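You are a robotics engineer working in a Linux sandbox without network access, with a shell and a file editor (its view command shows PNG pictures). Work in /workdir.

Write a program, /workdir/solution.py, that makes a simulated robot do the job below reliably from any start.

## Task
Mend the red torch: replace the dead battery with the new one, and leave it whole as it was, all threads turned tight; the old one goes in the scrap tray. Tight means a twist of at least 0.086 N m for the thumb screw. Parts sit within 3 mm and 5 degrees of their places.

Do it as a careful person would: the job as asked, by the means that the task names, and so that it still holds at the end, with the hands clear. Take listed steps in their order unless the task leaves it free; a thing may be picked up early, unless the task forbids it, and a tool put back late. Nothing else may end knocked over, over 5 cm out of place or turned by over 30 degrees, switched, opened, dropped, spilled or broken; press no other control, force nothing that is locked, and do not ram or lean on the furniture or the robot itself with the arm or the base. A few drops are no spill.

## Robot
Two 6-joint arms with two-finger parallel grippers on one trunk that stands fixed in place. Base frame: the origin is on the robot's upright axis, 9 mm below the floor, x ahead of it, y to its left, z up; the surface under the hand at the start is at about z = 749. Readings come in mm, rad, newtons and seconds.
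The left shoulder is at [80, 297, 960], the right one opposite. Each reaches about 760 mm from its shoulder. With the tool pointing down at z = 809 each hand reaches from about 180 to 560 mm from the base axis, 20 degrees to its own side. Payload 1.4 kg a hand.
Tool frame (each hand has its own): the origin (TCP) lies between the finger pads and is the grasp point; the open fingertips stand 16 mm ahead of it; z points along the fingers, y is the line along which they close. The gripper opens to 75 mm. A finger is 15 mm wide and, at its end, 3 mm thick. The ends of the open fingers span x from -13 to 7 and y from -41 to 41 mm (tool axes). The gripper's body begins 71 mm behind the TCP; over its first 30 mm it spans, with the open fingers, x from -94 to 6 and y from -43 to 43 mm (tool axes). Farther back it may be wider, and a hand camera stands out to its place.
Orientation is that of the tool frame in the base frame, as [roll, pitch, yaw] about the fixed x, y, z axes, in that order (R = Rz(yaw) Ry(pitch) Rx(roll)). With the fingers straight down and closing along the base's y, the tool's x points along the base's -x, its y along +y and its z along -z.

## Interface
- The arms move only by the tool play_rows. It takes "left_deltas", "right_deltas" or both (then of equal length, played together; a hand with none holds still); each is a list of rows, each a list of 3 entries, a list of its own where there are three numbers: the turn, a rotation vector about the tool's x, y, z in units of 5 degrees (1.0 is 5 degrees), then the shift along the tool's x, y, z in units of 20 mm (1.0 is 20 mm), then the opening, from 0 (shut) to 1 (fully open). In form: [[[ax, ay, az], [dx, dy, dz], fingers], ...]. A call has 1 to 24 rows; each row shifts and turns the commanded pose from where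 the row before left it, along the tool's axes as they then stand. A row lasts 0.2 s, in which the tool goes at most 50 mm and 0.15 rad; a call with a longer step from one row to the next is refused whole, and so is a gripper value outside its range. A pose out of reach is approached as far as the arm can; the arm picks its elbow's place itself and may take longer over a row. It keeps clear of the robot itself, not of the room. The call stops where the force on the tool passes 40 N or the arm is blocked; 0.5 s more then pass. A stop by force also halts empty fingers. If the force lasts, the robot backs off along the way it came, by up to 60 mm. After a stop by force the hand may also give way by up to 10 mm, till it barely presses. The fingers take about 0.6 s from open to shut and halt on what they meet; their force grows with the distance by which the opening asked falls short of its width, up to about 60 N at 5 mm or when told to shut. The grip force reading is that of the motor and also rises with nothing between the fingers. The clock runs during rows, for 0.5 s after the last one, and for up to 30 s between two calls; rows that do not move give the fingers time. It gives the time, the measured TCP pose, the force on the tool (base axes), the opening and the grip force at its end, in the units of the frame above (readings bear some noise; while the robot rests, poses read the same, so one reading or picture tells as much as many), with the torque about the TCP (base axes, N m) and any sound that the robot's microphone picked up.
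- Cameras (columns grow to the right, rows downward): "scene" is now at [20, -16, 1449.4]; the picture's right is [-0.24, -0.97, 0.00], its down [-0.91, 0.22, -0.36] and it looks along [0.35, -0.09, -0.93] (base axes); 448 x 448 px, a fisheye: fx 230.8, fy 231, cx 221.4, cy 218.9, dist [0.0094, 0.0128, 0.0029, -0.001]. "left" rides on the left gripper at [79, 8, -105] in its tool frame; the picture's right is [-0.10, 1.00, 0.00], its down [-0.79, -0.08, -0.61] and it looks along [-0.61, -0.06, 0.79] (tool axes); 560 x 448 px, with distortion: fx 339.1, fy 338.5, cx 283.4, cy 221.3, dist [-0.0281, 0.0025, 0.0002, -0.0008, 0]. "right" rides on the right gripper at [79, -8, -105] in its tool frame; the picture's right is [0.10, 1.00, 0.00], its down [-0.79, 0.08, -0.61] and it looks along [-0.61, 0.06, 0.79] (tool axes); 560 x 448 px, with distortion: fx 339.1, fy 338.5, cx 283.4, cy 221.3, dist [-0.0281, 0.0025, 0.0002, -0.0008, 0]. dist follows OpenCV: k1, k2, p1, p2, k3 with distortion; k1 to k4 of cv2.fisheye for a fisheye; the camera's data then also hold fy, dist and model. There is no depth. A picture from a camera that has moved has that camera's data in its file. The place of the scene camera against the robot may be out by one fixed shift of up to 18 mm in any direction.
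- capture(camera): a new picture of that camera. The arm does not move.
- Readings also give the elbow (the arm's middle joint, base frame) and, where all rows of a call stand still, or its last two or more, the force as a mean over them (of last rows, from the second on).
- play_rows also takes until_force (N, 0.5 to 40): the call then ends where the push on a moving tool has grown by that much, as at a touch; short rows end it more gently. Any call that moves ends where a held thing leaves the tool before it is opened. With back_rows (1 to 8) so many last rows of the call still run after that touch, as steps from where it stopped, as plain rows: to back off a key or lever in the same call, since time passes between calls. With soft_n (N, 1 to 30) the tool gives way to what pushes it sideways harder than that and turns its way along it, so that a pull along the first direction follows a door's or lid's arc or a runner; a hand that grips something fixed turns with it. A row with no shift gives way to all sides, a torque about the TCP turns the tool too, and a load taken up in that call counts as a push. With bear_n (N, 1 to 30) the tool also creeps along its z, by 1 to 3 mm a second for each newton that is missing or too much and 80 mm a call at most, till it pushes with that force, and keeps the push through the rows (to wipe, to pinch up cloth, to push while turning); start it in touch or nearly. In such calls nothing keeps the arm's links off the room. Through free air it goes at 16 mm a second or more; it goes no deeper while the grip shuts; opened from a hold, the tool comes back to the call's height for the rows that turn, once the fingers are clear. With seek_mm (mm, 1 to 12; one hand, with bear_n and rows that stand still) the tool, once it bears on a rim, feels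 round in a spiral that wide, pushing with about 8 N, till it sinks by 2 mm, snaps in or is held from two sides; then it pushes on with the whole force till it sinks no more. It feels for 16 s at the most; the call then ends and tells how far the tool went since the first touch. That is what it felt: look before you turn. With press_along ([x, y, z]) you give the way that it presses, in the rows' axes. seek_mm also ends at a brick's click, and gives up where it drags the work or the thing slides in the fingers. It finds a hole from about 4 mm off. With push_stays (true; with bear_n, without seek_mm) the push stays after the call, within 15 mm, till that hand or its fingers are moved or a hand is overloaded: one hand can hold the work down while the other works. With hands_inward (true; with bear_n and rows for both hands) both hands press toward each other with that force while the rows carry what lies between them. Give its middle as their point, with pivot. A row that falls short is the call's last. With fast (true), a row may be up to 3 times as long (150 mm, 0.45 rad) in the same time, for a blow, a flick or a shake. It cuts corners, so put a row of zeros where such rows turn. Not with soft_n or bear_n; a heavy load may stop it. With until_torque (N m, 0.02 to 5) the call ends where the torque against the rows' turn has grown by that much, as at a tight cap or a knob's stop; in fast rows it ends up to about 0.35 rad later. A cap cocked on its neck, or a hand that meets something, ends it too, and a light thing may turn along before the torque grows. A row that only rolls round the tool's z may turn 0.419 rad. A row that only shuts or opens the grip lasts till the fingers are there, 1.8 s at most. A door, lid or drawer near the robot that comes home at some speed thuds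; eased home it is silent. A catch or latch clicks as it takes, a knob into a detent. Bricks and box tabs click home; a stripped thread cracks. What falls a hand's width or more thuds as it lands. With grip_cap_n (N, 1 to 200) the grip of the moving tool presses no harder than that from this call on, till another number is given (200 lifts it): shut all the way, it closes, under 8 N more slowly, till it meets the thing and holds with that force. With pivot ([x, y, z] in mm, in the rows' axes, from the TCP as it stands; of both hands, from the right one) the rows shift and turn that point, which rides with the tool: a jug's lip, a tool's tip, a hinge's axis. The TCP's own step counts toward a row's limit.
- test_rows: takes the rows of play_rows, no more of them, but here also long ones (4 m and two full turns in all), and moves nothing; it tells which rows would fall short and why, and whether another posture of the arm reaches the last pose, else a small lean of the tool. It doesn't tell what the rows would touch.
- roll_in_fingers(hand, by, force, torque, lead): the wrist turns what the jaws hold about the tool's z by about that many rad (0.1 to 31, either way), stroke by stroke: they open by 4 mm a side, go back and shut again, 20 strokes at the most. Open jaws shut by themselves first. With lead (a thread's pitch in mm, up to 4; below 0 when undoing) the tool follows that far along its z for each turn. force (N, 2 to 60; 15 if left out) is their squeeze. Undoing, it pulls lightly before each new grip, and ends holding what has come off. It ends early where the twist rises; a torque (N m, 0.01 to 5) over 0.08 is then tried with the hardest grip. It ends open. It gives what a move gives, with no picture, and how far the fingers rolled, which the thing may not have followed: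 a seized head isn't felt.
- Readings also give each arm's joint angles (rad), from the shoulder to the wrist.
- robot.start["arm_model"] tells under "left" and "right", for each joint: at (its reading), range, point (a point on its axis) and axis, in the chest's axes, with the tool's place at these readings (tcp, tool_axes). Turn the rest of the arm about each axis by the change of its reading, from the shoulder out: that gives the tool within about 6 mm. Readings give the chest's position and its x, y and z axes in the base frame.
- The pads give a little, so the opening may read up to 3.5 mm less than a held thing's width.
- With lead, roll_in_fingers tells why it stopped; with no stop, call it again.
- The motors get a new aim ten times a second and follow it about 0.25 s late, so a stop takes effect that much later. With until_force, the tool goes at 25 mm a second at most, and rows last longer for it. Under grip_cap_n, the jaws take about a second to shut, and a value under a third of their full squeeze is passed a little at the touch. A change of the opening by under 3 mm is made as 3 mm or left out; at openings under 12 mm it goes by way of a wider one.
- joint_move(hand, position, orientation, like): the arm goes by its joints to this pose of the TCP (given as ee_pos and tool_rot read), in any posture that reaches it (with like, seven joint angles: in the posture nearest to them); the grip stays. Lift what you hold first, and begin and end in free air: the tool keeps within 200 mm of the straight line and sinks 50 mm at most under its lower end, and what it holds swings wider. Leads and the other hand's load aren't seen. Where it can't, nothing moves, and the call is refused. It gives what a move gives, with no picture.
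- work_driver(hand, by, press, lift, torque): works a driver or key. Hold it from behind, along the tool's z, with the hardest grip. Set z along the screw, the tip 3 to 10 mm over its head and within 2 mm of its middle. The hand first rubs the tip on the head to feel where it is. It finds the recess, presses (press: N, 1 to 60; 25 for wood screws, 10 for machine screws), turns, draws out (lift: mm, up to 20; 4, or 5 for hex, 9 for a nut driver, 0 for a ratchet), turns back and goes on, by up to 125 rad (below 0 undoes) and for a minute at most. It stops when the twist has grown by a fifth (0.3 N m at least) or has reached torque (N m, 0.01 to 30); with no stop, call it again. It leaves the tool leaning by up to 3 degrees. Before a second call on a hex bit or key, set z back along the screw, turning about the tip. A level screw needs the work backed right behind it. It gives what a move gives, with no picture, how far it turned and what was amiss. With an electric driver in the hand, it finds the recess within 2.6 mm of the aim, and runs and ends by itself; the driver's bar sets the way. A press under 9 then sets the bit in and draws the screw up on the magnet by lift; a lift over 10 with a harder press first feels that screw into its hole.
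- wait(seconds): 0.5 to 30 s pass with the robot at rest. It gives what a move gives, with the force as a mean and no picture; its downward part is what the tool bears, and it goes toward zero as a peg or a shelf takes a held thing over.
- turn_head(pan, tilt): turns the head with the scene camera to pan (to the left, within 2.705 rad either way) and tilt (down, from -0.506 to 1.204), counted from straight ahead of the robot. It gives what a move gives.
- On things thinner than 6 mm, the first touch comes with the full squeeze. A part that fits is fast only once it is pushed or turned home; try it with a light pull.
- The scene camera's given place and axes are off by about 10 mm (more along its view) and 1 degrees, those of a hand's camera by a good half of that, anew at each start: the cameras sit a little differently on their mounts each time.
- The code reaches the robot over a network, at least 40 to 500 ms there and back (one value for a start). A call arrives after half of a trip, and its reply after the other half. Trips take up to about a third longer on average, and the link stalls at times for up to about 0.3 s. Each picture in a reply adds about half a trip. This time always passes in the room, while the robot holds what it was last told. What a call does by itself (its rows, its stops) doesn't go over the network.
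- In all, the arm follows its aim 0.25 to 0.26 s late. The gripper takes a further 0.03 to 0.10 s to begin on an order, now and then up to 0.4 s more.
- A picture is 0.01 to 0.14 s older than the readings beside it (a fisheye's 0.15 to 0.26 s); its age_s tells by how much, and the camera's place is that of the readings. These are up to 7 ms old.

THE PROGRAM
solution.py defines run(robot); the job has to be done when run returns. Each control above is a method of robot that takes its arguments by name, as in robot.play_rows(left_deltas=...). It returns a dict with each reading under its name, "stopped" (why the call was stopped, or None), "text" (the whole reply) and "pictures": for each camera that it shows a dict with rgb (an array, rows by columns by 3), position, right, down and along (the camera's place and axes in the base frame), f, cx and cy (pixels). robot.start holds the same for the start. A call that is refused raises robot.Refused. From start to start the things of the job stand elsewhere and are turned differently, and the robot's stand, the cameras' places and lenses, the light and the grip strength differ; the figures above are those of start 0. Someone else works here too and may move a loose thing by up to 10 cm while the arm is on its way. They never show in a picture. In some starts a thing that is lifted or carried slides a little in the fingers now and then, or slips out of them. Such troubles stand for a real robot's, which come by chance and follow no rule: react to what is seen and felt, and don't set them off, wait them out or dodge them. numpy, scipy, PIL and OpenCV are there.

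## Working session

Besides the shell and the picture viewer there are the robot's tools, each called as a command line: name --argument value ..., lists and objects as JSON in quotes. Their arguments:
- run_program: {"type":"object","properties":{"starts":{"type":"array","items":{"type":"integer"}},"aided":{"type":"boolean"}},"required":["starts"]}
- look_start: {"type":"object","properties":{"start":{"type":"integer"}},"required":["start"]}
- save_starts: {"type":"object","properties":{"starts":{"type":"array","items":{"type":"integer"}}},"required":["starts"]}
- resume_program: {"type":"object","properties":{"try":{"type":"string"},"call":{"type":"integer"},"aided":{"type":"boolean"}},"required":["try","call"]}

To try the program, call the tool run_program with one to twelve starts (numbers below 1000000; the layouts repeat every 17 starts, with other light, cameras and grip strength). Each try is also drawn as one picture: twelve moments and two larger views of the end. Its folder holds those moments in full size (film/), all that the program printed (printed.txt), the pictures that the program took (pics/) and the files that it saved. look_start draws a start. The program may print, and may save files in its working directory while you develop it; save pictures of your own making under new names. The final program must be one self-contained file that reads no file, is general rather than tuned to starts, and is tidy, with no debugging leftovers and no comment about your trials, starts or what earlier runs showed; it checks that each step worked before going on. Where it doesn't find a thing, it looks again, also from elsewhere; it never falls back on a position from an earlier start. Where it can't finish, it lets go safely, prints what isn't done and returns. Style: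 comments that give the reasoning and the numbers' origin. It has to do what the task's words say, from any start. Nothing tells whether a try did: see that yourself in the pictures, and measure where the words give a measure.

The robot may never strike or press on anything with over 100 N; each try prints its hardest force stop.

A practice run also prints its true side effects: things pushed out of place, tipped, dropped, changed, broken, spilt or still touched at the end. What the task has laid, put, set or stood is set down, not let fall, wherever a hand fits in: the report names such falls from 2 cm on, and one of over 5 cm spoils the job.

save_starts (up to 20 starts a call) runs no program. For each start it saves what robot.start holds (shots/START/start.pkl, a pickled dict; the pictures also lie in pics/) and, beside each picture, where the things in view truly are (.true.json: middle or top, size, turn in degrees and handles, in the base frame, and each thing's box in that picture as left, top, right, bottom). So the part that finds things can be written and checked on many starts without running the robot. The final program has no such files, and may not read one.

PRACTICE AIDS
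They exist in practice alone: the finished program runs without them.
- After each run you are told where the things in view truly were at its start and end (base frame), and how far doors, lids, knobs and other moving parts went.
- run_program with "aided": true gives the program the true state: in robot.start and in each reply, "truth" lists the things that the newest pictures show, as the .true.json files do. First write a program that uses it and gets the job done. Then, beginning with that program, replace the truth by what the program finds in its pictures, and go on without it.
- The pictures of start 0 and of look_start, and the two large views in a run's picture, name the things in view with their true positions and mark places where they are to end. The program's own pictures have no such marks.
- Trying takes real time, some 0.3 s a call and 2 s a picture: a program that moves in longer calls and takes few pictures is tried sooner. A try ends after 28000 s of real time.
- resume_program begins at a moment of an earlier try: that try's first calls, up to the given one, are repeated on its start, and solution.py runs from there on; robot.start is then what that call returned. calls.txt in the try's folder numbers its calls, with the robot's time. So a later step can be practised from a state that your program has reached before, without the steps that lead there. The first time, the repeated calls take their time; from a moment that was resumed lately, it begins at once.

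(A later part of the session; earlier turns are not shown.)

run_program --starts '[2,3,5,6,10,12]' --aided true

```text
start 2: the program ran to its end; ended at 398 s after 241 calls; force stops 0; side effects: none; picture: runs/059_start2/film.png
truly, at the start (base frame, mm): new battery middle [685.0, -13.0, 759.0], turned -2.0 degrees; case cover middle [500.0, 73.0, 804.0], turned -41.0 degrees; grip clip middle [504.0, 133.0, 787.0], turned -41.0 degrees; thumb screw middle [414.0, 130.0, 803.0], turned -41.0 degrees; thumb screw middle [520.0, 36.0, 803.0], turned -41.0 degrees; scrap tray top [555.0, -161.0, 748.0], turned -41.0 degrees; brown mailer right lid wing middle [191.0, 439.0, 746.0], turned to 0.0 degrees (shut 90.0, open 0.0); brown mailer tuck flap middle [171.0, 561.0, 746.0], turned to -0.0 degrees (shut 90.0, open 0.0); brown mailer lid middle [119.0, 502.0, 746.0], turned to -0.0 degrees (shut 90.0, open 0.0); leaflet middle [285.0, 714.0, 877.0], turned -41.0 degrees; brown mailer right inner wall middle [149.0, 257.0, 746.0], turned to -0.0 degrees (shut 90.0, open 0.0); brown mailer left lid wing middle [48.0, 565.0, 746.0], turned to 0.0 degrees (shut 90.0, open 0.0); torch body middle [500.0, 73.0, 781.0], turned -41.0 degrees; brown mailer left back ear middle [-12.0, 508.0, 746.0], turned to 0.0 degrees (shut 90.0, open 0.0); scrap tray middle [555.0, -161.0, 757.0], turned -41.0 degrees; brown mailer front wall middle [-44.0, 317.0, 746.0], turned to 0.0 degrees (shut 90.0, open 0.0)
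truly, at the end (base frame, mm): new battery middle [685.0, -13.0, 759.0], turned -2.0 degrees; side lamp middle [491.0, 62.0, 802.0], turned -41.0 degrees; case cover middle [372.0, 100.0, 792.0], turned -62.0 degrees; battery keeper middle [433.0, 113.0, 803.0], turned -41.0 degrees; grip clip middle [395.0, 153.0, 812.0], turned -62.0 degrees; thumb screw middle [379.0, 288.0, 771.0], turned -110.0 degrees; thumb screw middle [414.0, 255.0, 771.0], turned 11.0 degrees; dead battery middle [466.0, 83.0, 782.0], turned -41.0 degrees; scrap tray top [555.0, -161.0, 748.0], turned -41.0 degrees; torch body middle [501.0, 73.0, 781.0], turned -41.0 degrees; brown mailer right lid wing middle [191.0, 439.0, 746.0], turned to 0.0 degrees (shut 90.0, open 0.0); leaflet middle [707.0, 242.0, 877.0], turned -51.0 degrees; scrap tray middle [555.0, -161.0, 757.0], turned -41.0 degrees; brown mailer front wall middle [-44.0, 317.0, 746.0], turned to 0.0 degrees (shut 90.0, open 0.0); brown mailer lid middle [119.0, 502.0, 746.0], turned to -0.0 degrees (shut 90.0, open 0.0)
truly, parts that move: brown mailer right lid wing turns from 90 (shut) to 0 (open) degrees: 0 at the start, 0 to 0 on the way, 0 at the end; brown mailer tuck flap turns from 90 (shut) to 0 (open) degrees: -0 at the start, -0 to -0 on the way, -0 at the end; brown mailer lid turns from 90 (shut) to 0 (open) degrees: -0 at the start, -0 to -0 on the way, -0 at the end; brown mailer right inner wall turns from 90 (shut) to 0 (open) degrees: -0 at the start, -0 to -0 on the way, -0 at the end; brown mailer left lid wing turns from 90 (shut) to 0 (open) degrees: 0 at the start, 0 to 0 on the way, 0 at the end; brown mailer left back ear turns from 90 (shut) to 0 (open) degrees: 0 at the start, 0 to 0 on the way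, 0 at the end; brown mailer front wall turns from 90 (shut) to 0 (open) degrees: 0 at the start, 0 to 0 on the way, 0 at the end; brown mailer right wall top turns from 90 (shut) to 0 (open) degrees: -0 at the start, -0 to -0 on the way, -0 at the end
201 the rear screw sticks in its hole
234  stopped in row 22 (left hand): the held thing left the tool
238  was refused: 1.4266666666666667 is not a number from 0 to 1
238  was refused: 1.4266666666666667 is not a number from 0 to 1
238  was refused: 1.4266666666666667 is not a number from 0 to 1
FAILED RuntimeError('too many')

start 3: the program ran to its end; ended at 362 s after 258 calls; force stops 0; side effects: none; picture: runs/059_start3/film.png
truly, at the start (base frame, mm): new battery middle [609.0, 179.0, 761.0], turned -48.0 degrees; case cover middle [464.0, 163.0, 806.0], turned -42.0 degrees; grip clip middle [469.0, 223.0, 789.0], turned -42.0 degrees; thumb screw middle [378.0, 220.0, 805.0], turned -42.0 degrees; scrap tray top [517.0, -71.0, 750.0], turned -42.0 degrees; torch body middle [464.0, 163.0, 783.0], turned -42.0 degrees; scrap tray middle [517.0, -71.0, 759.0], turned -42.0 degrees; brown mailer right lid wing middle [158.0, 532.0, 748.0], turned to 0.0 degrees (shut 90.0, open 0.0); brown mailer back wall middle [33.0, 535.0, 748.0], turned to -0.0 degrees (shut 90.0, open 0.0); brown mailer middle [-23.0, 473.0, 748.0], turned -42.0 degrees; brown mailer lid middle [87.0, 596.0, 748.0], turned to -0.0 degrees (shut 90.0, open 0.0)
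truly, at the end (base frame, mm): new battery middle [609.0, 179.0, 761.0], turned -48.0 degrees; side lamp middle [310.0, 291.0, 751.0], turned -42.0 degrees; case cover middle [334.0, 79.0, 766.0], turned -42.0 degrees; battery keeper middle [259.0, 234.0, 751.0], turned -42.0 degrees; grip clip middle [340.0, 138.0, 757.0], turned -42.0 degrees; thumb screw middle [345.0, 379.0, 773.0], turned -74.0 degrees; dead battery middle [429.0, 174.0, 784.0], turned -41.0 degrees; scrap tray top [517.0, -71.0, 750.0], turned -42.0 degrees; torch body middle [463.0, 163.0, 783.0], turned -42.0 degrees; scrap tray middle [517.0, -71.0, 759.0], turned -42.0 degrees; leaflet middle [713.0, 353.0, 879.0], turned -41.0 degrees
truly, parts that move: brown mailer right lid wing turns from 90 (shut) to 0 (open) degrees: 0 at the start, 0 to 0 on the way, 0 at the end; brown mailer back wall turns from 90 (shut) to 0 (open) degrees: -0 at the start, -0 to -0 on the way, -0 at the end; brown mailer lid turns from 90 (shut) to 0 (open) degrees: -0 at the start, -0 to -0 on the way, -0 at the end; brown mailer tuck flap turns from 90 (shut) to 0 (open) degrees: -0 at the start, -0 to -0 on the way, -0 at the end; brown mailer left lid wing turns from 90 (shut) to 0 (open) degrees: 0 at the start, 0 to 0 on the way, 0 at the end; brown mailer right inner wall turns from 90 (shut) to 0 (open) degrees: -0 at the start, -0 to -0 on the way, -0 at the end; brown mailer right wall top turns from 90 (shut) to 0 (open) degrees: -0 at the start, -0 to -0 on the way, -0 at the end; brown mailer right outer wall turns from 90 (shut) to 0 (open) degrees: -0 at the start, -0 to -0 on the way, -0 at the end
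230 the jaws didn't get hold of the dead battery
239 the jaws didn't get hold of the dead battery
248 the jaws didn't get hold of the dead battery
258 the jaws didn't get hold of the dead battery
FAILED RuntimeError('too many')

start 5: the program ran to its end; ended at 580 s after 433 calls; force stops 0; side effects: none; picture: runs/059_start5/film.png
truly, at the start (base frame, mm): new battery middle [649.0, 103.0, 751.0], turned 139.0 degrees; case cover middle [395.0, 186.0, 796.0], turned -40.0 degrees; grip clip middle [398.0, 245.0, 779.0], turned -40.0 degrees; thumb screw middle [308.0, 239.0, 795.0], turned -40.0 degrees; thumb screw middle [417.0, 149.0, 795.0], turned -40.0 degrees; scrap tray top [533.0, 21.0, 740.0], turned 24.0 degrees; torch body middle [395.0, 186.0, 773.0], turned -40.0 degrees; leaflet middle [510.0, 438.0, 869.0], turned -51.0 degrees; scrap tray middle [533.0, 21.0, 749.0], turned 24.0 degrees; brown mailer right lid wing middle [75.0, 542.0, 738.0], turned to 0.0 degrees (shut 90.0, open 0.0)
truly, at the end (base frame, mm): case cover middle [396.0, 186.0, 796.0], turned -39.0 degrees; grip clip middle [401.0, 243.0, 781.0], turned -39.0 degrees; dead battery middle [528.0, 26.0, 755.0], turned 19.0 degrees; scrap tray top [532.0, 21.0, 740.0], turned 24.0 degrees; torch body middle [396.0, 186.0, 773.0], turned -40.0 degrees; scrap tray middle [532.0, 21.0, 749.0], turned 24.0 degrees; leaflet middle [510.0, 438.0, 869.0], turned -51.0 degrees
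truly, parts that move: brown mailer right lid wing turns from 90 (shut) to 0 (open) degrees: 0 at the start, 0 to 0 on the way, 0 at the end; brown mailer tuck flap turns from 90 (shut) to 0 (open) degrees: -0 at the start, -0 to -0 on the way, -0 at the end; brown mailer lid turns from 90 (shut) to 0 (open) degrees: -0 at the start, -0 to -0 on the way, -0 at the end; brown mailer back wall turns from 90 (shut) to 0 (open) degrees: -0 at the start, -0 to -0 on the way, -0 at the end; brown mailer front wall turns from 90 (shut) to 0 (open) degrees: 0 at the start, 0 to 0 on the way, 0 at the end; brown mailer left lid wing turns from 90 (shut) to 0 (open) degrees: 0 at the start, 0 to 0 on the way, 0 at the end; brown mailer right back ear turns from 90 (shut) to 0 (open) degrees: 0 at the start, 0 to 0 on the way, 0 at the end
407 the cover isn't on its seat
FAILED TypeError("fit_clip() missing 1 required positional argument: 'name'")

start 6: the program ran to its end; ended at 719 s after 439 calls; force stops 0; side effects: none; picture: runs/059_start6/film.png
truly, at the start (base frame, mm): new battery middle [681.0, 5.0, 752.0], turned -63.0 degrees; case cover middle [473.0, 34.0, 797.0], turned -47.0 degrees; grip clip middle [483.0, 92.0, 781.0], turned -47.0 degrees; thumb screw middle [393.0, 99.0, 796.0], turned -47.0 degrees; thumb screw middle [489.0, -6.0, 796.0], turned -47.0 degrees; scrap tray top [502.0, -205.0, 741.0], turned -47.0 degrees; torch body middle [473.0, 34.0, 774.0], turned -47.0 degrees; scrap tray middle [502.0, -205.0, 750.0], turned -47.0 degrees; brown mailer right lid wing middle [205.0, 431.0, 739.0], turned to 0.0 degrees (shut 90.0, open 0.0)
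truly, at the end (base frame, mm): case cover middle [475.0, 31.0, 797.0], turned -48.0 degrees; grip clip middle [488.0, 87.0, 783.0], turned -47.0 degrees; dead battery middle [504.0, -209.0, 757.0], turned -48.0 degrees; scrap tray top [502.0, -205.0, 741.0], turned -47.0 degrees; torch body middle [475.0, 31.0, 774.0], turned -48.0 degrees; scrap tray middle [502.0, -205.0, 750.0], turned -47.0 degrees; leaflet middle [668.0, 291.0, 870.0], turned -51.0 degrees
truly, parts that move: brown mailer right lid wing turns from 90 (shut) to 0 (open) degrees: 0 at the start, 0 to 0 on the way, 0 at the end; brown mailer tuck flap turns from 90 (shut) to 0 (open) degrees: -0 at the start, -0 to -0 on the way, -0 at the end; brown mailer lid turns from 90 (shut) to 0 (open) degrees: -0 at the start, -0 to -0 on the way, -0 at the end; brown mailer left lid wing turns from 90 (shut) to 0 (open) degrees: 0 at the start, 0 to 0 on the way, 0 at the end; brown mailer left back ear turns from 90 (shut) to 0 (open) degrees: 0 at the start, 0 to 0 on the way, 0 at the end; brown mailer front wall turns from 90 (shut) to 0 (open) degrees: 0 at the start, 0 to 0 on the way, 0 at the end; brown mailer right inner wall turns from 90 (shut) to 0 (open) degrees: -0 at the start, -0 to -0 on the way, -0 at the end; brown mailer left outer wall turns from 90 (shut) to 0 (open) degrees: -0 at the start, -0 to -0 on the way, -0 at the end
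317 m stopped in row 1 (left hand): the held thing left the tool
FAILED TypeError("fit_clip() missing 1 required positional argument: 'name'")

start 10: the program ran to its end; ended at 582 s after 329 calls; force stops 0; side effects: wt dead is still touched; picture: runs/059_start10/film.png
truly, at the start (base frame, mm): new battery middle [633.0, -301.0, 755.0], turned -145.0 degrees; case cover middle [451.0, -87.0, 800.0], turned -84.0 degrees; grip clip middle [495.0, -46.0, 784.0], turned -84.0 degrees; thumb screw middle [426.0, 13.0, 799.0], turned -84.0 degrees; scrap tray top [333.0, -297.0, 744.0], turned -84.0 degrees; scrap tray middle [333.0, -297.0, 753.0], turned -84.0 degrees; brown mailer right outer wall middle [311.0, 355.0, 742.0], turned to -0.0 degrees (shut 90.0, open 0.0); brown mailer middle [299.0, 469.0, 742.0], turned -84.0 degrees; brown mailer right wall top middle [314.0, 320.0, 742.0], turned to -0.0 degrees (shut 90.0, open 0.0); brown mailer right front ear middle [228.0, 359.0, 742.0], turned to -0.0 degrees (shut 90.0, open 0.0); brown mailer right back ear middle [391.0, 376.0, 742.0], turned to 0.0 degrees (shut 90.0, open 0.0); brown mailer front wall middle [217.0, 460.0, 742.0], turned to 0.0 degrees (shut 90.0, open 0.0); brown mailer right inner wall middle [318.0, 286.0, 742.0], turned to -0.0 degrees (shut 90.0, open 0.0); brown mailer back wall middle [382.0, 478.0, 742.0], turned to -0.0 degrees (shut 90.0, open 0.0); brown mailer right lid wing middle [472.0, 392.0, 742.0], turned to 0.0 degrees (shut 90.0, open 0.0); brown mailer lid middle [462.0, 486.0, 742.0], turned to -0.0 degrees (shut 90.0, open 0.0)
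truly, at the end (base frame, mm): side lamp middle [433.0, 211.0, 745.0], turned -55.0 degrees; case cover middle [319.0, 92.0, 760.0], turned -114.0 degrees; battery keeper middle [445.0, 114.0, 746.0], turned -114.0 degrees; grip clip middle [377.0, 106.0, 751.0], turned -114.0 degrees; thumb screw middle [508.0, 153.0, 767.0], turned 37.0 degrees; thumb screw middle [513.0, 104.0, 767.0], turned -121.0 degrees; dead battery middle [434.0, -56.0, 779.0], turned -84.0 degrees; scrap tray top [333.0, -297.0, 744.0], turned -84.0 degrees; torch body middle [451.0, -87.0, 777.0], turned -84.0 degrees; brown mailer right inner wall middle [318.0, 286.0, 742.0], turned to -0.0 degrees (shut 90.0, open 0.0); leaflet middle [694.0, 6.0, 873.0], turned -89.0 degrees; scrap tray middle [333.0, -297.0, 753.0], turned -84.0 degrees; brown mailer right wall top middle [314.0, 320.0, 742.0], turned to -0.0 degrees (shut 90.0, open 0.0); brown mailer right outer wall middle [311.0, 355.0, 742.0], turned to -0.0 degrees (shut 90.0, open 0.0); brown mailer right back ear middle [391.0, 376.0, 742.0], turned to 0.0 degrees (shut 90.0, open 0.0); brown mailer right front ear middle [228.0, 359.0, 742.0], turned to -0.0 degrees (shut 90.0, open 0.0)
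truly, parts that move: brown mailer right outer wall turns from 90 (shut) to 0 (open) degrees: -0 at the start, -0 to -0 on the way, -0 at the end; brown mailer right wall top turns from 90 (shut) to 0 (open) degrees: -0 at the start, -0 to -0 on the way, -0 at the end; brown mailer right front ear turns from 90 (shut) to 0 (open) degrees: -0 at the start, -0 to -0 on the way, -0 at the end; brown mailer right back ear turns from 90 (shut) to 0 (open) degrees: 0 at the start, 0 to 0 on the way, 0 at the end; brown mailer front wall turns from 90 (shut) to 0 (open) degrees: 0 at the start, 0 to 0 on the way, 0 at the end; brown mailer right inner wall turns from 90 (shut) to 0 (open) degrees: -0 at the start, -0 to -0 on the way, -0 at the end; brown mailer back wall turns from 90 (shut) to 0 (open) degrees: -0 at the start, -0 to -0 on the way, -0 at the end; brown mailer right lid wing turns from 90 (shut) to 0 (open) degrees: 0 at the start, 0 to 0 on the way, 0 at the end
279 the left arm is out of reach
297 the left arm is out of reach
313 the left arm is out of reach
329 the left arm is out of reach
FAILED RuntimeError('too many')

start 12: the program ran to its end; ended at 473 s after 346 calls; force stops 0; side effects: none; picture: runs/059_start12/film.png
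truly, at the start (base frame, mm): new battery middle [689.0, -47.0, 755.0], turned 102.0 degrees; case cover middle [491.0, 65.0, 799.0], turned -46.0 degrees; grip clip middle [500.0, 124.0, 783.0], turned -46.0 degrees; thumb screw middle [410.0, 128.0, 798.0], turned -46.0 degrees; scrap tray top [528.0, -173.0, 744.0], turned -46.0 degrees; torch body middle [491.0, 65.0, 776.0], turned -46.0 degrees; brown mailer right inner wall middle [156.0, 276.0, 741.0], turned to -0.0 degrees (shut 90.0, open 0.0); scrap tray middle [528.0, -173.0, 752.0], turned -46.0 degrees; brown mailer right lid wing middle [212.0, 454.0, 741.0], turned to 0.0 degrees (shut 90.0, open 0.0)
truly, at the end (base frame, mm): new battery middle [721.0, -52.0, 755.0], turned 134.0 degrees; case cover middle [289.0, 162.0, 759.0], turned -105.0 degrees; battery keeper middle [347.0, 64.0, 745.0], turned -76.0 degrees; grip clip middle [344.0, 182.0, 751.0], turned -105.0 degrees; dead battery middle [537.0, -180.0, 759.0], turned -46.0 degrees; scrap tray top [528.0, -173.0, 744.0], turned -46.0 degrees; torch body middle [492.0, 65.0, 776.0], turned -46.0 degrees; scrap tray middle [528.0, -173.0, 752.0], turned -46.0 degrees; leaflet middle [797.0, 205.0, 872.0], turned -45.0 degrees
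truly, parts that move: brown mailer right inner wall turns from 90 (shut) to 0 (open) degrees: -0 at the start, -0 to -0 on the way, -0 at the end; brown mailer right lid wing turns from 90 (shut) to 0 (open) degrees: 0 at the start, 0 to 0 on the way, 0 at the end; brown mailer tuck flap turns from 90 (shut) to 0 (open) degrees: -0 at the start, -0 to -0 on the way, -0 at the end; brown mailer lid turns from 90 (shut) to 0 (open) degrees: -0 at the start, -0 to -0 on the way, -0 at the end; brown mailer back wall turns from 90 (shut) to 0 (open) degrees: -0 at the start, -0 to -0 on the way, -0 at the end; brown mailer left lid wing turns from 90 (shut) to 0 (open) degrees: 0 at the start, 0 to 0 on the way, 0 at the end; brown mailer left back ear turns from 90 (shut) to 0 (open) degrees: 0 at the start, 0 to 0 on the way, 0 at the end; brown mailer left outer wall turns from 90 (shut) to 0 (open) degrees: -0 at the start, -0 to -0 on the way, -0 at the end
340 the jaws didn't get hold of the new battery
344  take the new battery from where it is to where it has to go
346  take the new battery from where it is to where it has to go
346  take the new battery from where it is to where it has to go
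FAILED RuntimeError('too many')
```

```bash
cd /workdir && cat dev/sm.sh dev/tr.sh; echo; dev/tr.sh 059_2 190 240 170
```

```text
#!/bin/bash
# summary of a trace: sm.sh 049_0 [from] [to]
d=/workdir/runs/${1%_*}_start${1#*_}
awk -v a=${2:-0} -v b=${3:-99999} '/^[0-9]+ t/{n=$1} /^   fit [0-9]/{n=$2+0} n>=a&&n<=b' $d/trace.txt | grep -E '^   >|SNAP|NO z|stopped|heard|^    true|^[A-Z]' | grep -v -E '> plan|> hover|> depth|^Traceback' | sed -E "s/^   > //; s/^    true/T/; s/== SNAP/#/; s/ \([0-9]+ s\)//; s/ t[0-9]+ .*push/ push/; s/ Mz.*\{/ /; s/; the commanded.*//; s/^   fit ([0-9]+[lr] [0-9.]+) NO z[0-9.]+ ([a-z ]+) .*/NO \1 \2/" | cut -c1-${W:-100} | tr '\n' '|'; echo
#!/bin/bash
# tr.sh 031_0 from to [width]
d=/workdir/runs/${1%_*}_start${1#*_}
awk -v a=$2 -v b=$3 '/^[0-9]+ t/{n=$1} /^   fit [0-9]/{n=$2+0} n>=a&&n<=b' $d/trace.txt | sed -E 's/; (front|rear) screw [0-9.]+\/[0-9]+//g; s/; the commanded pose.*//; s/grip_cap_n/cap/; s/ Mz-?0\.0[0-9]?//' | cut -c1-${4:-170}

   fit 190l 0.84 z3.6 cradle 0.93/119 [0.7 -2.7 -0.1 -0.5 -0.1 -0.2]; block 0.94/41; body 0.91/67; cover 0.70/207; clip 0.96/104
   > out 15.93 1.1 -0.2 40.0 -0.3 -0.1 0.1
191 t296 L5  tip[-101.9 0.8 116.8] r[132.4 0.7 -0.2] push[0.2 -0.2 -0.2] o16.8 g21 
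192 t300 L17  tip[-235.2 93.7 88.2] r[39.3 -1.5 -0.0] push[-0.0 0.1 0.3] o16.8 g21 
   fit 193l 0.80 z3.4 cradle 0.59/151 [-1.4 -1.8 -2.4 -0.1 0.3 -0.2]; block 0.96/119; body 0.79/58; cover 0.90/87; clip 0.85/35
   fit 193l 0.97 z0.5 rear screw 0.97/67 [-0.1 -0.4 -0.2 0.1 0.0 0.0]
194 t301 L2  tip[-234.8 94.5 72.3] r[39.5 -1.1 -0.1] push[-0.0 0.1 -0.3] o16.8 g21 
   fit 195l 0.77 z2.1 cradle 0.55/140 [-0.6 -0.7 -0.8 -0.1 0.1 -0.1]; block 0.95/124; body 0.74/55; cover 0.84/74; clip 0.84/39
   fit 195l 0.99 z0.4 rear screw 0.99/69 [-0.0 -0.0 -0.2 0.1 -0.0 0.0]
196 t303 L1  tip[-236.0 94.9 70.8] r[39.4 -0.8 0.2] push[0.1 -0.1 -0.4] o16.8 g20 
197 t304 L1  tip[-235.0 94.6 69.6] r[39.4 -0.9 -0.2] push[-0.2 0.0 0.4] o16.8 g21 
   > hover -0.4 -0.2 28.8 -0.0 0.2 -0.1
198 t305 L4  tip[-235.7 94.6 64.3] r[39.7 -0.8 0.5] push[0.4 0.1 -2.9] o16.8 g21 
   > down 23.52
199 t310 L24  tip[-236.2 94.7 64.3] r[39.4 -0.6 0.5] push[0.2 -0.2 -2.1] o16.8 g21 
200 t311 L1  tip[-236.1 94.8 63.5] r[39.5 -0.6 0.3] push[0.3 -0.0 -2.9] o16.8 g21 
   > rubbed 22.76
201 t313 L4  tip[-228.2 101.1 57.8] r[39.5 1.4 0.3] push[0.9 0.8 -13.2] o17.0 g22 
   > depth 17.14
Trying to take the rear screw out: the rear screw sticks in its hole.
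   > at insert < remove_screw
== SNAP 201 trouble (360 s)
   > rear screw left 0 -96.02 131.98
202 t314 L2  tip[-228.9 100.7 83.6] r[39.4 1.5 0.4] push[0.1 -0.0 -0.6] o16.8 g21 
203 t315 L3  tip[-235.0 95.6 89.0] r[39.4 -0.8 0.1] push[-0.0 -0.1 0.1] o16.8 g21 
   fit 204l 0.79 z2.5 cradle 0.59/144 [-1.0 -1.2 -2.0 -0.0 0.3 -0.2]; block 0.93/118; body 0.77/60; cover 0.89/86; clip 0.89/36
   fit 204l 0.40 NO z1.3 rear screw 0.40/68 [-0.1 -0.4 0.4 -0.1 0.0 -0.0]
   fit 204l 0.85 z1.3 rear screw 0.85/85 [-0.4 -3.1 2.4 -4.5 0.5 0.0]
205 t318 L3  tip[-235.3 95.4 68.8] r[39.6 14.2 0.3] push[0.2 -0.2 0.3] o16.8 g21 
206 t318 L1  tip[-235.2 95.0 68.9] r[39.3 14.7 -0.0] push[-0.3 -0.3 0.8] o16.8 g20 
207 t319 L1  tip[-234.6 95.1 69.2] r[39.3 14.5 -0.0] push[-0.1 -0.1 0.5] o16.8 g21 
   fit 208l 0.81 z2.3 cradle 0.65/114 [0.1 -1.2 -0.7 -0.1 -0.0 -0.1]; block 0.97/132; body 0.69/45; cover 0.83/96; clip 0.84/35
   fit 208l 0.74 z0.3 rear screw 0.74/81 [-0.0 0.0 0.2 -0.1 0.0 0.0]
209 t321 L1  tip[-233.3 95.9 68.1] r[39.3 14.7 0.1] push[0.0 -0.1 -0.3] o16.8 g21 
210 t322 L1  tip[-233.7 95.2 68.1] r[39.7 14.5 -0.2] push[0.0 0.3 -0.5] o16.8 g20 
211 t322 L1  tip[-234.6 96.1 67.9] r[39.6 14.5 0.2] push[0.1 -0.1 -0.2] o16.8 g21 
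212 t323 L1  tip[-235.0 94.4 67.8] r[39.2 14.2 0.1] push[0.3 0.2 -0.4] o16.8 g21 
   > hover -0.1 1.4 29.6 0.3 -0.1 -0.2
213 t325 L4  tip[-233.8 95.2 61.4] r[39.4 14.2 -0.3] push[1.1 1.3 -3.8] o16.8 g21 
   > down 23.24
214 t330 L24  tip[-233.1 96.0 58.6] r[39.3 14.5 0.2] push[0.0 -0.2 0.2] o16.8 g20 
215 t331 L1  tip[-233.9 96.1 57.0] r[39.4 14.6 0.2] push[0.1 -0.1 -0.2] o16.8 g21 
   > rubbed 18.81
216 t333 L4  tip[-233.8 95.2 35.8] r[39.3 14.5 0.0] push[-0.2 -0.1 0.4] o16.8 g21 
   > depth -2.4
217 t334 L1  tip[-233.4 95.4 36.1] r[39.3 14.4 0.0] push[0.2 0.2 -0.4] o16.8 g21 
218 t335 L2  tip[-232.9 95.7 36.4] r[39.2 14.6 0.1] push[0.2 0.0 -0.5] o30.7 g0 
219 t336 L2  tip[-232.9 95.0 80.3] r[39.3 14.5 0.0] push[-0.2 -0.1 0.8] o30.7 g0 
   fit 220l 0.83 z2.0 cradle 0.66/120 [0.4 -0.4 -1.1 -0.1 0.1 -0.0]; block 0.93/132; body 0.85/46; cover 0.89/103; clip 0.86/31
   fit 220l 0.99 z2.7 rear screw 0.99/55 [0.3 0.4 0.4 -2.2 2.3 0.0]
221 t338 L2  tip[-233.4 94.7 81.0] r[39.3 14.6 -0.1] push[-0.3 -0.0 0.7] o38.9 g0 
222 t339 L3  tip[-234.1 94.7 131.5] r[39.3 14.7 0.0] push[0.2 0.1 -0.7] o38.9 g0 
   > slid 0.25
== SNAP 222 3 rear screw out (382 s)
   > plan cover ('left', (0, 4, 0), (0, 0), 5, '-220 -70 -30')
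223 t345 L24  tip[2.8 0.2 112.5] r[-0.0 6.8 0.5] push[0.0 -0.0 -0.1] o74.9 g0 
   fit 224l 0.95 z3.0 cradle 0.98/96 [0.8 0.3 1.4 0.1 -0.2 0.2]; block 0.00/0; body 0.98/41; cover 0.94/328; clip 0.93/76
225 t346 L2  tip[0.9 0.9 84.2] r[0.4 4.6 0.1] push[-0.1 -0.0 0.3] o74.9 g0 
   fit 226l 0.75 z2.9 cradle 0.48/116 [-0.4 1.1 -0.7 0.0 -0.1 0.1]; block 0.00/0; body 0.76/42; cover 0.79/287; clip 0.99/99
227 t348 L4  tip[0.7 -0.3 42.1] r[0.3 4.0 -0.2] push[-0.4 0.1 0.9] o74.9 g0 
228 t349 L1  tip[0.5 1.3 44.9] r[0.3 4.0 0.2] push[0.0 -0.2 0.0] o74.9 g0 
229 t350 L1  tip[0.8 -0.6 45.6] r[0.2 3.9 -0.4] push[0.4 0.4 -0.4] o74.9 g0 
230 t352 L2 cap=30 tip[0.8 -0.8 46.0] r[0.1 4.0 -0.2] push[0.0 0.1 -0.2] o55.7 g27 
231 t355 L12  tip[1.8 1.2 92.2] r[0.1 5.1 0.6] push[0.2 -0.2 -0.7] o55.7 g27 {'heard': 'pop'}
   fit 232l 0.93 z2.4 cradle 0.00/0 [-0.3 0.8 0.0 0.1 0.0 0.0]; block 0.00/0; body 0.93/95
   > out 44.01 -1.9 1.6 42.1 1.8 -0.1 0.5
   fit 233l 0.94 z2.7 cradle 0.00/0 [0.2 0.8 0.4 0.1 -0.1 0.0]; block 0.00/0; body 0.94/96
   fit 233l 0.89 z1.3 cover 0.89/286 [-0.5 0.1 0.5 -0.0 0.8 -0.1]
234 t362 L24  tip[-147.8 -56.5 86.6] r[-24.4 5.6 0.6] push[4.8 1.6 -14.7] o20.6 g0 {'stopped': 'stopped in row 22 (left hand): the held thing left the tool
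Trying to lift the cover off: the left arm stopped in row 22 (left hand): the held thing left the tool
   > at play < drive < follow < travel < go < lower < set_down < put_aside
== SNAP 234 trouble (402 s)
235 t364 L2  tip[-148.3 -55.9 86.5] r[-24.2 5.5 0.6] push[-0.1 -0.1 0.9] o28.8 g0 
236 t365 L3  tip[-148.7 -55.6 136.9] r[-24.3 5.4 0.7] push[0.1 -0.1 -0.2] o28.8 g0 
237 t367 L6  tip[-182.1 -58.6 136.9] r[9.2 -0.0 0.1] push[0.0 0.0 -0.1] o74.9 g0 
   fit 238l 0.89 z0.6 body 0.89/86 [1.3 -0.5 -0.2 -0.4 -0.4 -0.3]
   fit 238l 0.90 z0.8 cradle 0.74/45 [-0.0 0.4 0.3 0.0 -0.0 -0.0]; block 0.99/80; body 0.91/54
   spot cover 0.32 [-111 -51 2 -20 l1]
   spot cover 0.90 [-111 -47 25 -20 l43]
   fit 238l 0.90 z0.2 cover 0.90/283 [-0.5 0.2 0.3 1.1 0.0 -0.0]
    true case cover -114.3 -49.1 48.0 yaw -21 tilt 45 -8 104
    true torch body 0.8 15.2 37.0 yaw 0 tilt 0 1 73
   > plan cover ('left', (0, 4, 0), (0, 0), 44, '-223 -76 -30')
Trying to lift the cover off: play_rows was refused: 1.4266666666666667 is not a number from 0 to 1.
   > at call < play < drive < follow < travel < go < reach_for < fetch < set_right < recover
== SNAP 238 trouble (459 s)
   > plan cover ('left', (0, 4, 0), (0, 0), 44, '-223 -76 -30')
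Trying to lift the cover off: play_rows was refused: 1.4266666666666667 is not a number from 0 to 1.
   > at call < play < drive < follow < travel < go < reach_for < fetch < set_right < recover
== SNAP 238 trouble (460 s)
   > plan cover ('left', (0, 4, 0), (0, 0), 44, '-223 -76 -30')
Trying to lift the cover off: play_rows was refused: 1.4266666666666667 is not a number from 0 to 1.
   > at call < play < drive < follow < travel < go < reach_for < fetch < set_right < recover
== SNAP 238 trouble (461 s)
dev_trouble:2345 < attempt:2254 < work:2260 < main:2357 < run:2353
== SNAP 238 end (461 s)
```

View /workdir/runs/059_start2/film.png

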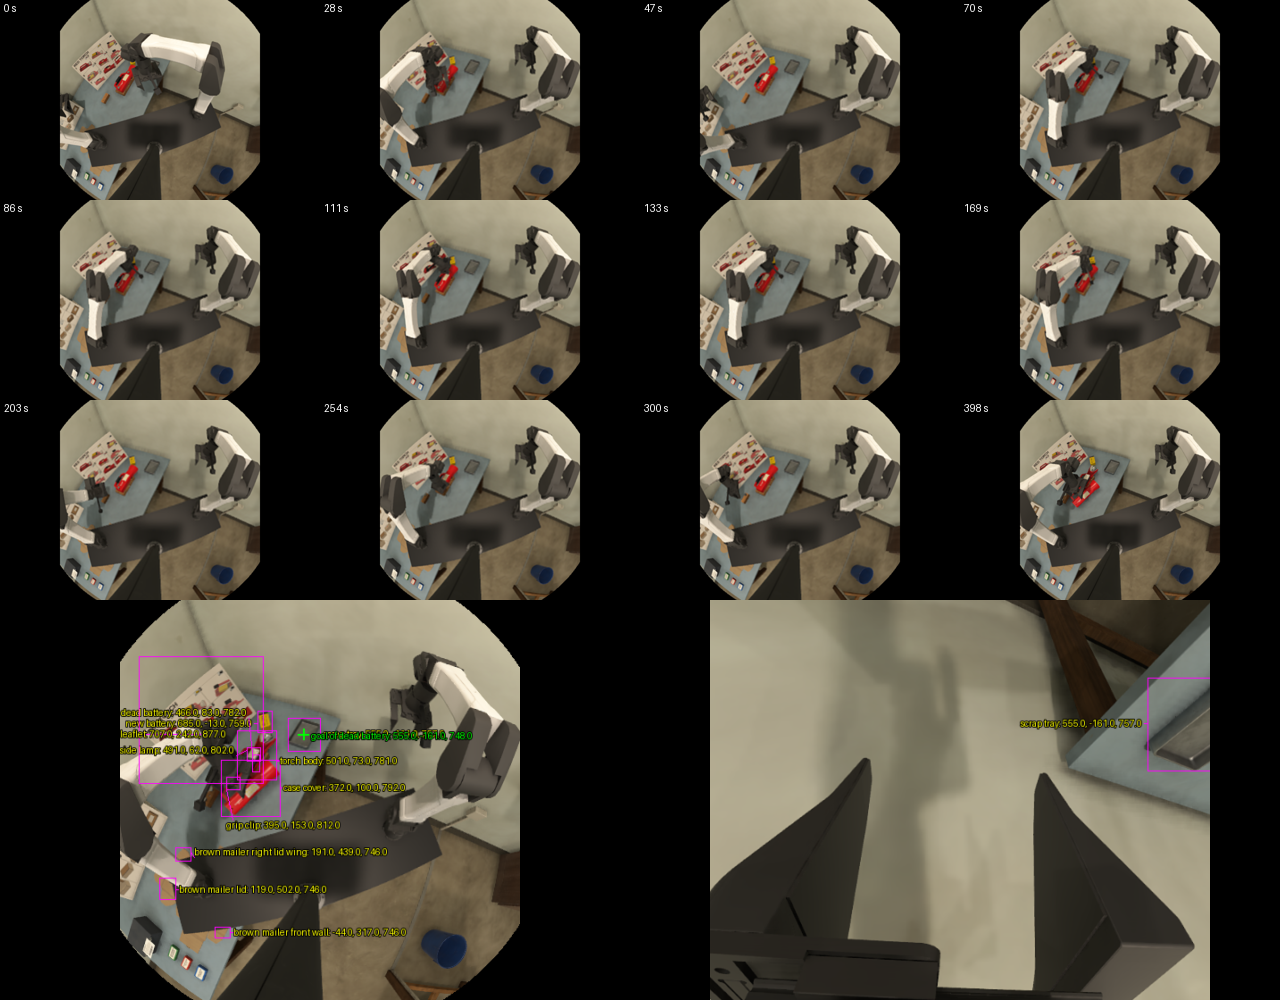

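```bash
cd /workdir && dev/tr.sh 059_3 205 232 170; cat src/25_models.py
```

```text
   fit 205l 0.92 z1.2 cradle 0.89/216 [-0.2 0.2 -0.5 0.0 0.0 0.0]; block 0.00/0; body 0.94/233
206 t309 L2  tip[-72.6 -1.0 56.0] r[0.1 0.1 -0.1] push[-0.1 0.1 -0.3] o47.3 g0 
207 t310 L1  tip[-72.9 0.4 54.8] r[-0.0 0.0 -0.1] push[-0.0 -0.1 0.4] o47.3 g0 
208 t311 L2  tip[-71.5 1.0 55.7] r[-0.0 0.2 -0.2] push[-0.1 0.1 -0.3] o27.2 g0 
209 t313 L5  tip[-72.6 -0.2 50.9] r[0.2 -0.1 -0.3] push[0.0 0.1 -7.1] Mz-0.14 o27.2 g0 
210 t314 L2 cap=60 tip[-72.1 -0.8 51.3] r[0.1 0.0 -0.3] push[-0.0 0.1 -7.3] o21.0 g50 
211 t315 L2  tip[-72.9 0.1 52.5] r[-0.2 4.8 0.1] push[0.1 -0.2 -7.6] o21.0 g50 {'heard': 'pop'}
212 t317 L6  tip[-72.1 0.0 55.0] r[0.2 0.1 -0.3] push[-0.0 0.3 -1.1] o21.0 g50 
213 t319 L7  tip[-73.3 0.9 77.7] r[-0.2 -0.1 -0.3] push[0.1 0.1 0.1] o21.0 g50 
   fit 214l 0.90 z0.9 cradle 0.88/202 [-0.4 0.1 0.4 -0.0 0.0 -0.0]; block 0.00/0; body 0.92/204
   > out 25.53 -0.5 0.6 40.3 -0.3 -0.0 0.1
   fit 215l 0.91 z0.9 cradle 0.91/220 [-0.0 0.0 0.2 0.0 -0.0 -0.0]; block 0.00/0; body 0.91/203
   fit 215l 0.87 z0.6 keeper 0.87/86 [0.4 0.0 0.0 0.0 0.3 -0.0]
216 t323 L12  tip[-194.1 -68.7 19.7] r[-0.2 0.4 -0.2] push[-0.1 0.1 -1.1] o21.0 g50 
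   fit 217l 0.75 z1.9 cradle 0.65/86 [0.2 -0.9 0.9 0.1 -0.2 -0.1]; block 0.00/0; body 0.84/77
   fit 217l 1.00 z0.6 keeper 1.00/91 [0.1 -0.0 -0.1 -0.0 0.3 0.1]
218 t324 L1  tip[-195.6 -70.0 6.7] r[-0.1 0.4 0.1] push[0.1 -0.1 -0.3] o21.0 g50 
219 t325 L2  tip[-194.8 -70.7 -0.9] r[-0.1 0.6 0.2] push[-0.1 0.2 -4.3] o21.0 g50 
220 t326 L1  tip[-194.8 -70.7 -0.5] r[-0.2 0.6 0.2] push[-0.0 0.0 -0.5] o21.0 g50 
221 t327 L2  tip[-194.4 -66.9 -0.1] r[-0.3 0.7 1.2] push[0.1 -0.9 -0.5] o34.9 g0 
222 t328 L2  tip[-193.9 -66.9 44.6] r[-0.4 0.7 1.2] push[0.0 -0.0 0.3] o35.0 g0 
   fit 223l 0.75 z1.8 cradle 0.55/90 [0.8 -0.6 -0.1 -0.1 -0.0 0.0]; block 1.00/17; body 0.94/61
   fit 223l 0.83 z0.7 keeper 0.83/112 [-0.7 0.9 0.3 0.1 0.5 0.2]
== SNAP 223 6 battery's keeper off (341 s)
   > plan dead battery ('left', (0, 28, 0), (0, 0), 30, '197 -126 -0')
224 t330 L6  tip[-31.0 -2.5 86.9] r[0.1 28.0 0.1] push[-0.4 -0.1 0.7] o75.0 g0 
   fit 225l 0.98 z1.9 cradle 0.97/128 [-1.3 0.0 -0.5 -0.1 0.1 0.0]; block 0.00/0; body 0.99/261
226 t332 L2  tip[-31.5 1.0 60.1] r[0.2 28.1 0.4] push[-0.1 -0.3 -0.0] o75.0 g0 
   fit 227l 0.88 z0.7 cradle 0.97/144 [-0.2 -0.1 -0.2 -0.0 0.0 -0.0]; block 0.00/0; body 0.84/274
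228 t333 L2  tip[-31.1 0.9 42.2] r[0.4 28.1 -0.1] push[0.1 0.1 -0.3] o75.0 g0 
229 t335 L2 cap=50 tip[-31.4 0.2 41.1] r[0.1 27.9 -0.1] push[-0.1 0.1 0.4] o55.0 g50 
230 t336 L2  tip[-31.3 0.0 41.1] r[0.1 27.9 -0.1] push[-0.1 0.1 0.4] o75.0 g0 
Trying to put the dead battery in the scrap tray: the jaws didn't get hold of the dead battery.
   > at take_hold < unseat_battery < fetch < scrap
== SNAP 230 trouble (347 s)
231 t337 L2  tip[-31.3 0.0 41.1] r[0.1 27.9 -0.1] push[-0.1 0.1 0.4] o75.0 g0 
232 t338 L2  tip[-31.3 -1.1 91.0] r[-0.0 28.1 -0.3] push[-0.3 0.2 0.1] o75.0 g0 
   > slid -0.35
   > plan dead battery ('left', (0, 28, 0), (0, 0), 30, '197 -126 -0')
# ---------------------------------------------------------------------------------------------
# The gripper and the things of the job. Dimensions were measured from many-view pictures.
# ---------------------------------------------------------------------------------------------

BOTH = np.array([-1.0, 1.0])


def camera_mount(hand):
    """The stated place of a hand camera in its tool frame."""
    s = SIDE[hand]
    right, along = unit(np.array([-0.0978 * s, 0.9952, 0])), unit(np.array([-0.6091, -0.0598 * s, 0.7908]))
    T = shift(79.26, 7.03, -103.7) if hand == "left" else shift(79.62, -7.62, -104.95)
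    T[:3, :3] = Rotation.from_matrix(np.c_[right, np.cross(along, right), along]).as_matrix()
    return T


def finger(with_rack):
    """One finger, its pad at y = 0 and its back toward +y. One of the two carries a rack on
    the camera's side."""
    kink = [(5.8, 0.33, -9.4), (-33.2, 0.9, -16.1), (-33.2, 5.9, -16.1), (6.87, 7.03, -12.4)]
    tip = [(x, y + t, z) for x, y, z in ((5.8, 0, 16), (-4.95, 0, 16), (-15.3, -0.2, 4)) for t in (0, 2.78)]
    back = [(6.7, 22.73, -50.1), (4.7, 24.43, -60.7)] if with_rack else [(6.8, 24.62, -54.3), (6.9, 24.54, -62.4)]
    out = [Solid(tip + kink, DARK), Solid(kink + back + [(5.8, 1, -61), (-75, 3.5, -63), (-75, 23.5, -63)], DARK)]
    if with_rack:
        out += [box((1.57, 7.95), (-33, 22), (-64.82, -72), DARK), box((-20, 9), (-36.5, 26), (-66, -80), UNSURE, 0)]
    return out


@functools.lru_cache(maxsize=None)
def gripper(hand, opening, with_edges):
    solids = [box((-94, 0.18), 42.6 * BOTH, (-71.03, -110), DARK)]
    for s in (1, -1):
        solids += [Solid((f.points + [0, opening / 2 + 0.41, 0]) * [1, s, 1], f.colour, f.outline)
                   for f in finger(s == SIDE[hand])]
    if not with_edges:
        solids = [Solid(f.points + 0.5 * np.sign(f.points - f.points.mean(0)), UNSURE, 0) for f in solids]
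    return Shape(solids)


@functools.lru_cache(maxsize=None)
def hand_points(hand, opening):
    """Points on the whole hand, from the fingertips to the wrist, for keeping it clear of things."""
    points = []
    for z in (16, 10, 4, -4, -12, -22, -34, -44, -52, -65):
        back, thickness = np.interp(z, (-52, -35, -16, 16), (-94, -55, -33, -5)), np.interp(z, (-50, -12, 4), (24, 7, 3))
        points += [(x, s * (opening / 2 + y), z) for x in np.linspace(back, 6, int(2 - back / 25))
                   for y in (0, thickness) for s in BOTH]
    points += itertools.product(np.linspace(-94, 6, 5), np.linspace(-43, 43, 4), (-71, -95))
    points += [(u - 44, v, z) for u, v in ring(30, 8) for z in (-130, -165, -200)]
    points += [(x, 0, -120) for x in (5, 30, 55)]  # the camera's rod, then its housing
    return np.vstack([points, apply(camera_mount(hand), box(11 * BOTH, 11 * BOTH, (-30, -4), DARK).points)])


# Middle and radius of balls round wrist, camera, gripper and fingers. They keep ahead of the
# robot's chest (base frame) and short of the wall at the bench's end (cradle's frame).
HAND_BALLS = np.array([(*WRIST, 62), (85, 0, -125, 36), (-50, 0, -80, 58), (0, 0, -10, 50)])
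CHEST_X, WALL_X = 148, 352

# The torch's frame lies in the plane where its two halves meet, on its axis and half way along
# it: x toward the lens, y toward the handle, z up.
SPLIT = 39.9  # the height of that plane over the table


def arch(x, half_width, height, corner):
    a = np.linspace(0, np.pi / 2, 7)
    return [(x, s * (half_width - corner + corner * np.cos(t)), height - corner + corner * np.sin(t))
            for s in BOTH for t in a] + [(x, s * half_width, 0) for s in BOTH]


def half_case():
    arches = [arch(-114, 27.9, 27.7, 11.7), arch(49.6, 27.9, 27.7, 11.7), arch(66.4, 31.1, 31.1, 31.1),
              arch(98.5, 38.6, 38.6, 38.6), arch(113.5, 38.8, 38.8, 38.8)]
    handle = ([(-100.5, 24), (-88.2, 24), (-86.1, 56), (-88.1, 67.6), (-98.5, 62.5)],
              [(-88.1, 56), (18.2, 56), (18.2, 67.6), (-88.1, 67.6)],
              [(33.3, 24), (48.7, 24), (24.3, 64.5), (18.2, 67.6), (13.8, 56)])
    return ([Solid(a + b, RED) for a, b in zip(arches, arches[1:])]
            + [prism(outline, (1.5, 9.2), RED) for outline in handle])


def battery_shape(colour, *extra):
    return Shape([box((-45.6, 33), 21.8 * BOTH, (0, 28.5), colour, 1, 1), box((33, 45.6), 21.8 * BOTH, (0, 28.5), DARK),
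                  *extra])


COVER_TOP, BLOCK_TOP, PEG = 27.7, 29.5, 8.5
SCREWS = {"front screw": shift(40, 0, -4.7), "rear screw": shift(-102, 0, -4.7)}  # their tips when tight
SOCKETS = {"front screw": shift(25, 0, 3), "rear screw": shift(-25, 0, 3)}  # and when they stand in the block
COVER = Shape(half_case() + [box((-32.3, 24.3), 15.2 * BOTH, (26.7, 27.8), PALE)]  # the window
              + [hole(*T[:2, 3], 2.5, COVER_TOP) for T in SCREWS.values()]
              + [box(-36 + s * np.array([26.5, 29]), (56, 68), (0, 13), RED, 0) for s in BOTH])
BODY = Shape([Solid(s.points * [1, 1, -1], RED) for s in half_case()] + [
    box((16, 36), (-30, -20), (-12, -3), UNSURE, 0),  # the switch
    Solid([(x, u, v) for x, r in ((60, 17), (80, 29), (100, 36), (114, 37)) for u, v in ring(r, 12)],
          UNSURE, 0),  # the reflector mirrors whatever is near
    box((-95.3, -81), 14 * BOTH, (-1, 12.5), RED, 0),  # the keeper's pillar and its two cheeks
    box((-95.3, -81), (11.5, 14), (12, 16.5), UNSURE, 0), box((-95.3, -81), (-11.5, -14), (12, 16.5), UNSURE, 0),
    box((14.3, 26.9), 21.2 * BOTH, (-1, 12.4), RED, 1, 1),  # the bulkhead with its white + and -
    box((17.1, 24.3), (16.3, 18.4), (12, 12.6), PALE), box((19.6, 21.7), (13.8, 21), (12, 12.6), PALE),
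    box((17.3, 23.9), (-16.3, -13), (12, 12.6), PALE)])
CRADLE = Shape([box((-125.9, 44), 40.7 * BOTH, (0, 15.9), WOOD, 1, 1),
                box((-125.9, -114.4), 29.5 * BOTH, (15.9, 28.9), WOOD, 1, 1)]
               + [box(xs, (29.5 * s, 40.7 * s), (15.9, 28.9), WOOD, 1, 1)
                  for s in BOTH for xs in ((-125.9, -83.8), (5.9, 44))])
BLOCK = Shape([box(40 * BOTH, 15 * BOTH, (0, BLOCK_TOP), WOOD, 1, 1)]
              + [hole(*T[:2, 3], 2.8, BLOCK_TOP) for T in SOCKETS.values()])
SCREW = Shape([post(0, 0, 8.85, (44.9, 45), METAL), post(0, 0, 8.85, (36, 44.9), MIRROR, 0.7),
               post(0, 0, 2, (0, 36), MIRROR, 0.7, corners=12)])
CLIP = Shape([box(25.85 * BOTH, 8.85 * BOTH, (0, 21), DARK, 1, 0.5)])
LAMP = Shape([box(26.5 * BOTH, 17 * BOTH, (0, 8.2), PALE, 1, 1)] + [hole(20.5, 10 * s, 2.13, 8.2) for s in BOTH])
KEEPER = Shape([box(18.1 * BOTH, 11 * BOTH, (0, 9.2), DARK, 1, 0.5), post(-11.3, 0, 2.8, (8, 9.3), UNSURE, 0, corners=12)])
BATTERY = battery_shape(YELLOW)
TERMINAL = np.array([40, 12, 28.5])  # the red dot on its top
DEAD_BATTERY = battery_shape(DARK, box((26, 47), (0, 23), (24, 31), UNSURE, 0))  # a crust on one terminal
TRAY = Shape([prism([(u + 59 * np.sign(u), v + 36.5 * np.sign(v)) for u, v in ring(7, 16)], (0, 24.6), METAL, 1, 1)])


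def placed(shape, T):
    return [Solid(apply(T, s.points), s.colour, s.outline, s.creases) for s in shape.solids]


CLIP_SEAT = shift(-36, 62, -8)
WHOLE_TORCH = Shape(CRADLE.solids + [solid for shape, T in ((BODY, shift()), (COVER, shift()), (CLIP, CLIP_SEAT),
                                                           *((SCREW, T) for T in SCREWS.values()))
                                     for solid in placed(shape, shift(0, 0, SPLIT) @ T)])


class Part(NamedTuple):
    """A part's frame lies in the middle of its foot. The jaws close along its y."""
    shape: Shape
    seat: np.ndarray  # its place in the torch's frame
    width: float
    weight: float  # N
    squeeze: float  # N
    grip: tuple  # x and z of the fingertips, chosen so that they clear the torch at the seat
    parking: tuple  # about where it waits on the bench
    offsets: tuple = (0,)  # how far short of 'grip' a stretched arm may take it


BATTERY_SEAT = shift(-34.2, 0, -17.1)
PARTS = {
    "body": Part(BODY, shift(), 55.8, 3.0, 55, (-15, -9), (0, 0)),
    "cover": Part(COVER, shift(), 55.8, 1.5, 30, (0, 5), (-180, -150)),
    "clip": Part(CLIP, CLIP_SEAT, 17.7, 0.1, 30, (0, 10), (-195, -70)),
    "lamp": Part(LAMP, shift(-0.2, 0, 12.7), 33.8, 0.2, 30, (8, 2.5), (-195, 30)),
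    "keeper": Part(KEEPER, shift(-77.6, 0, 13.2), 21.6, 0.1, 40, (5, 2.5), (-195, -30)),
    "dead battery": Part(DEAD_BATTERY, BATTERY_SEAT, 43.6, 2.8, 50, (0, 19), (30, -140), (0, 12, 24, 33)),
    "new battery": Part(BATTERY, BATTERY_SEAT, 43.6, 2.8, 50, (0, 19), (30, -140), (0, 12, 24, 33)),
    **{name: Part(SCREW, T, 17, 0.1, 25, (0, 37), (-195, 0)) for name, T in SCREWS.items()},
}
```

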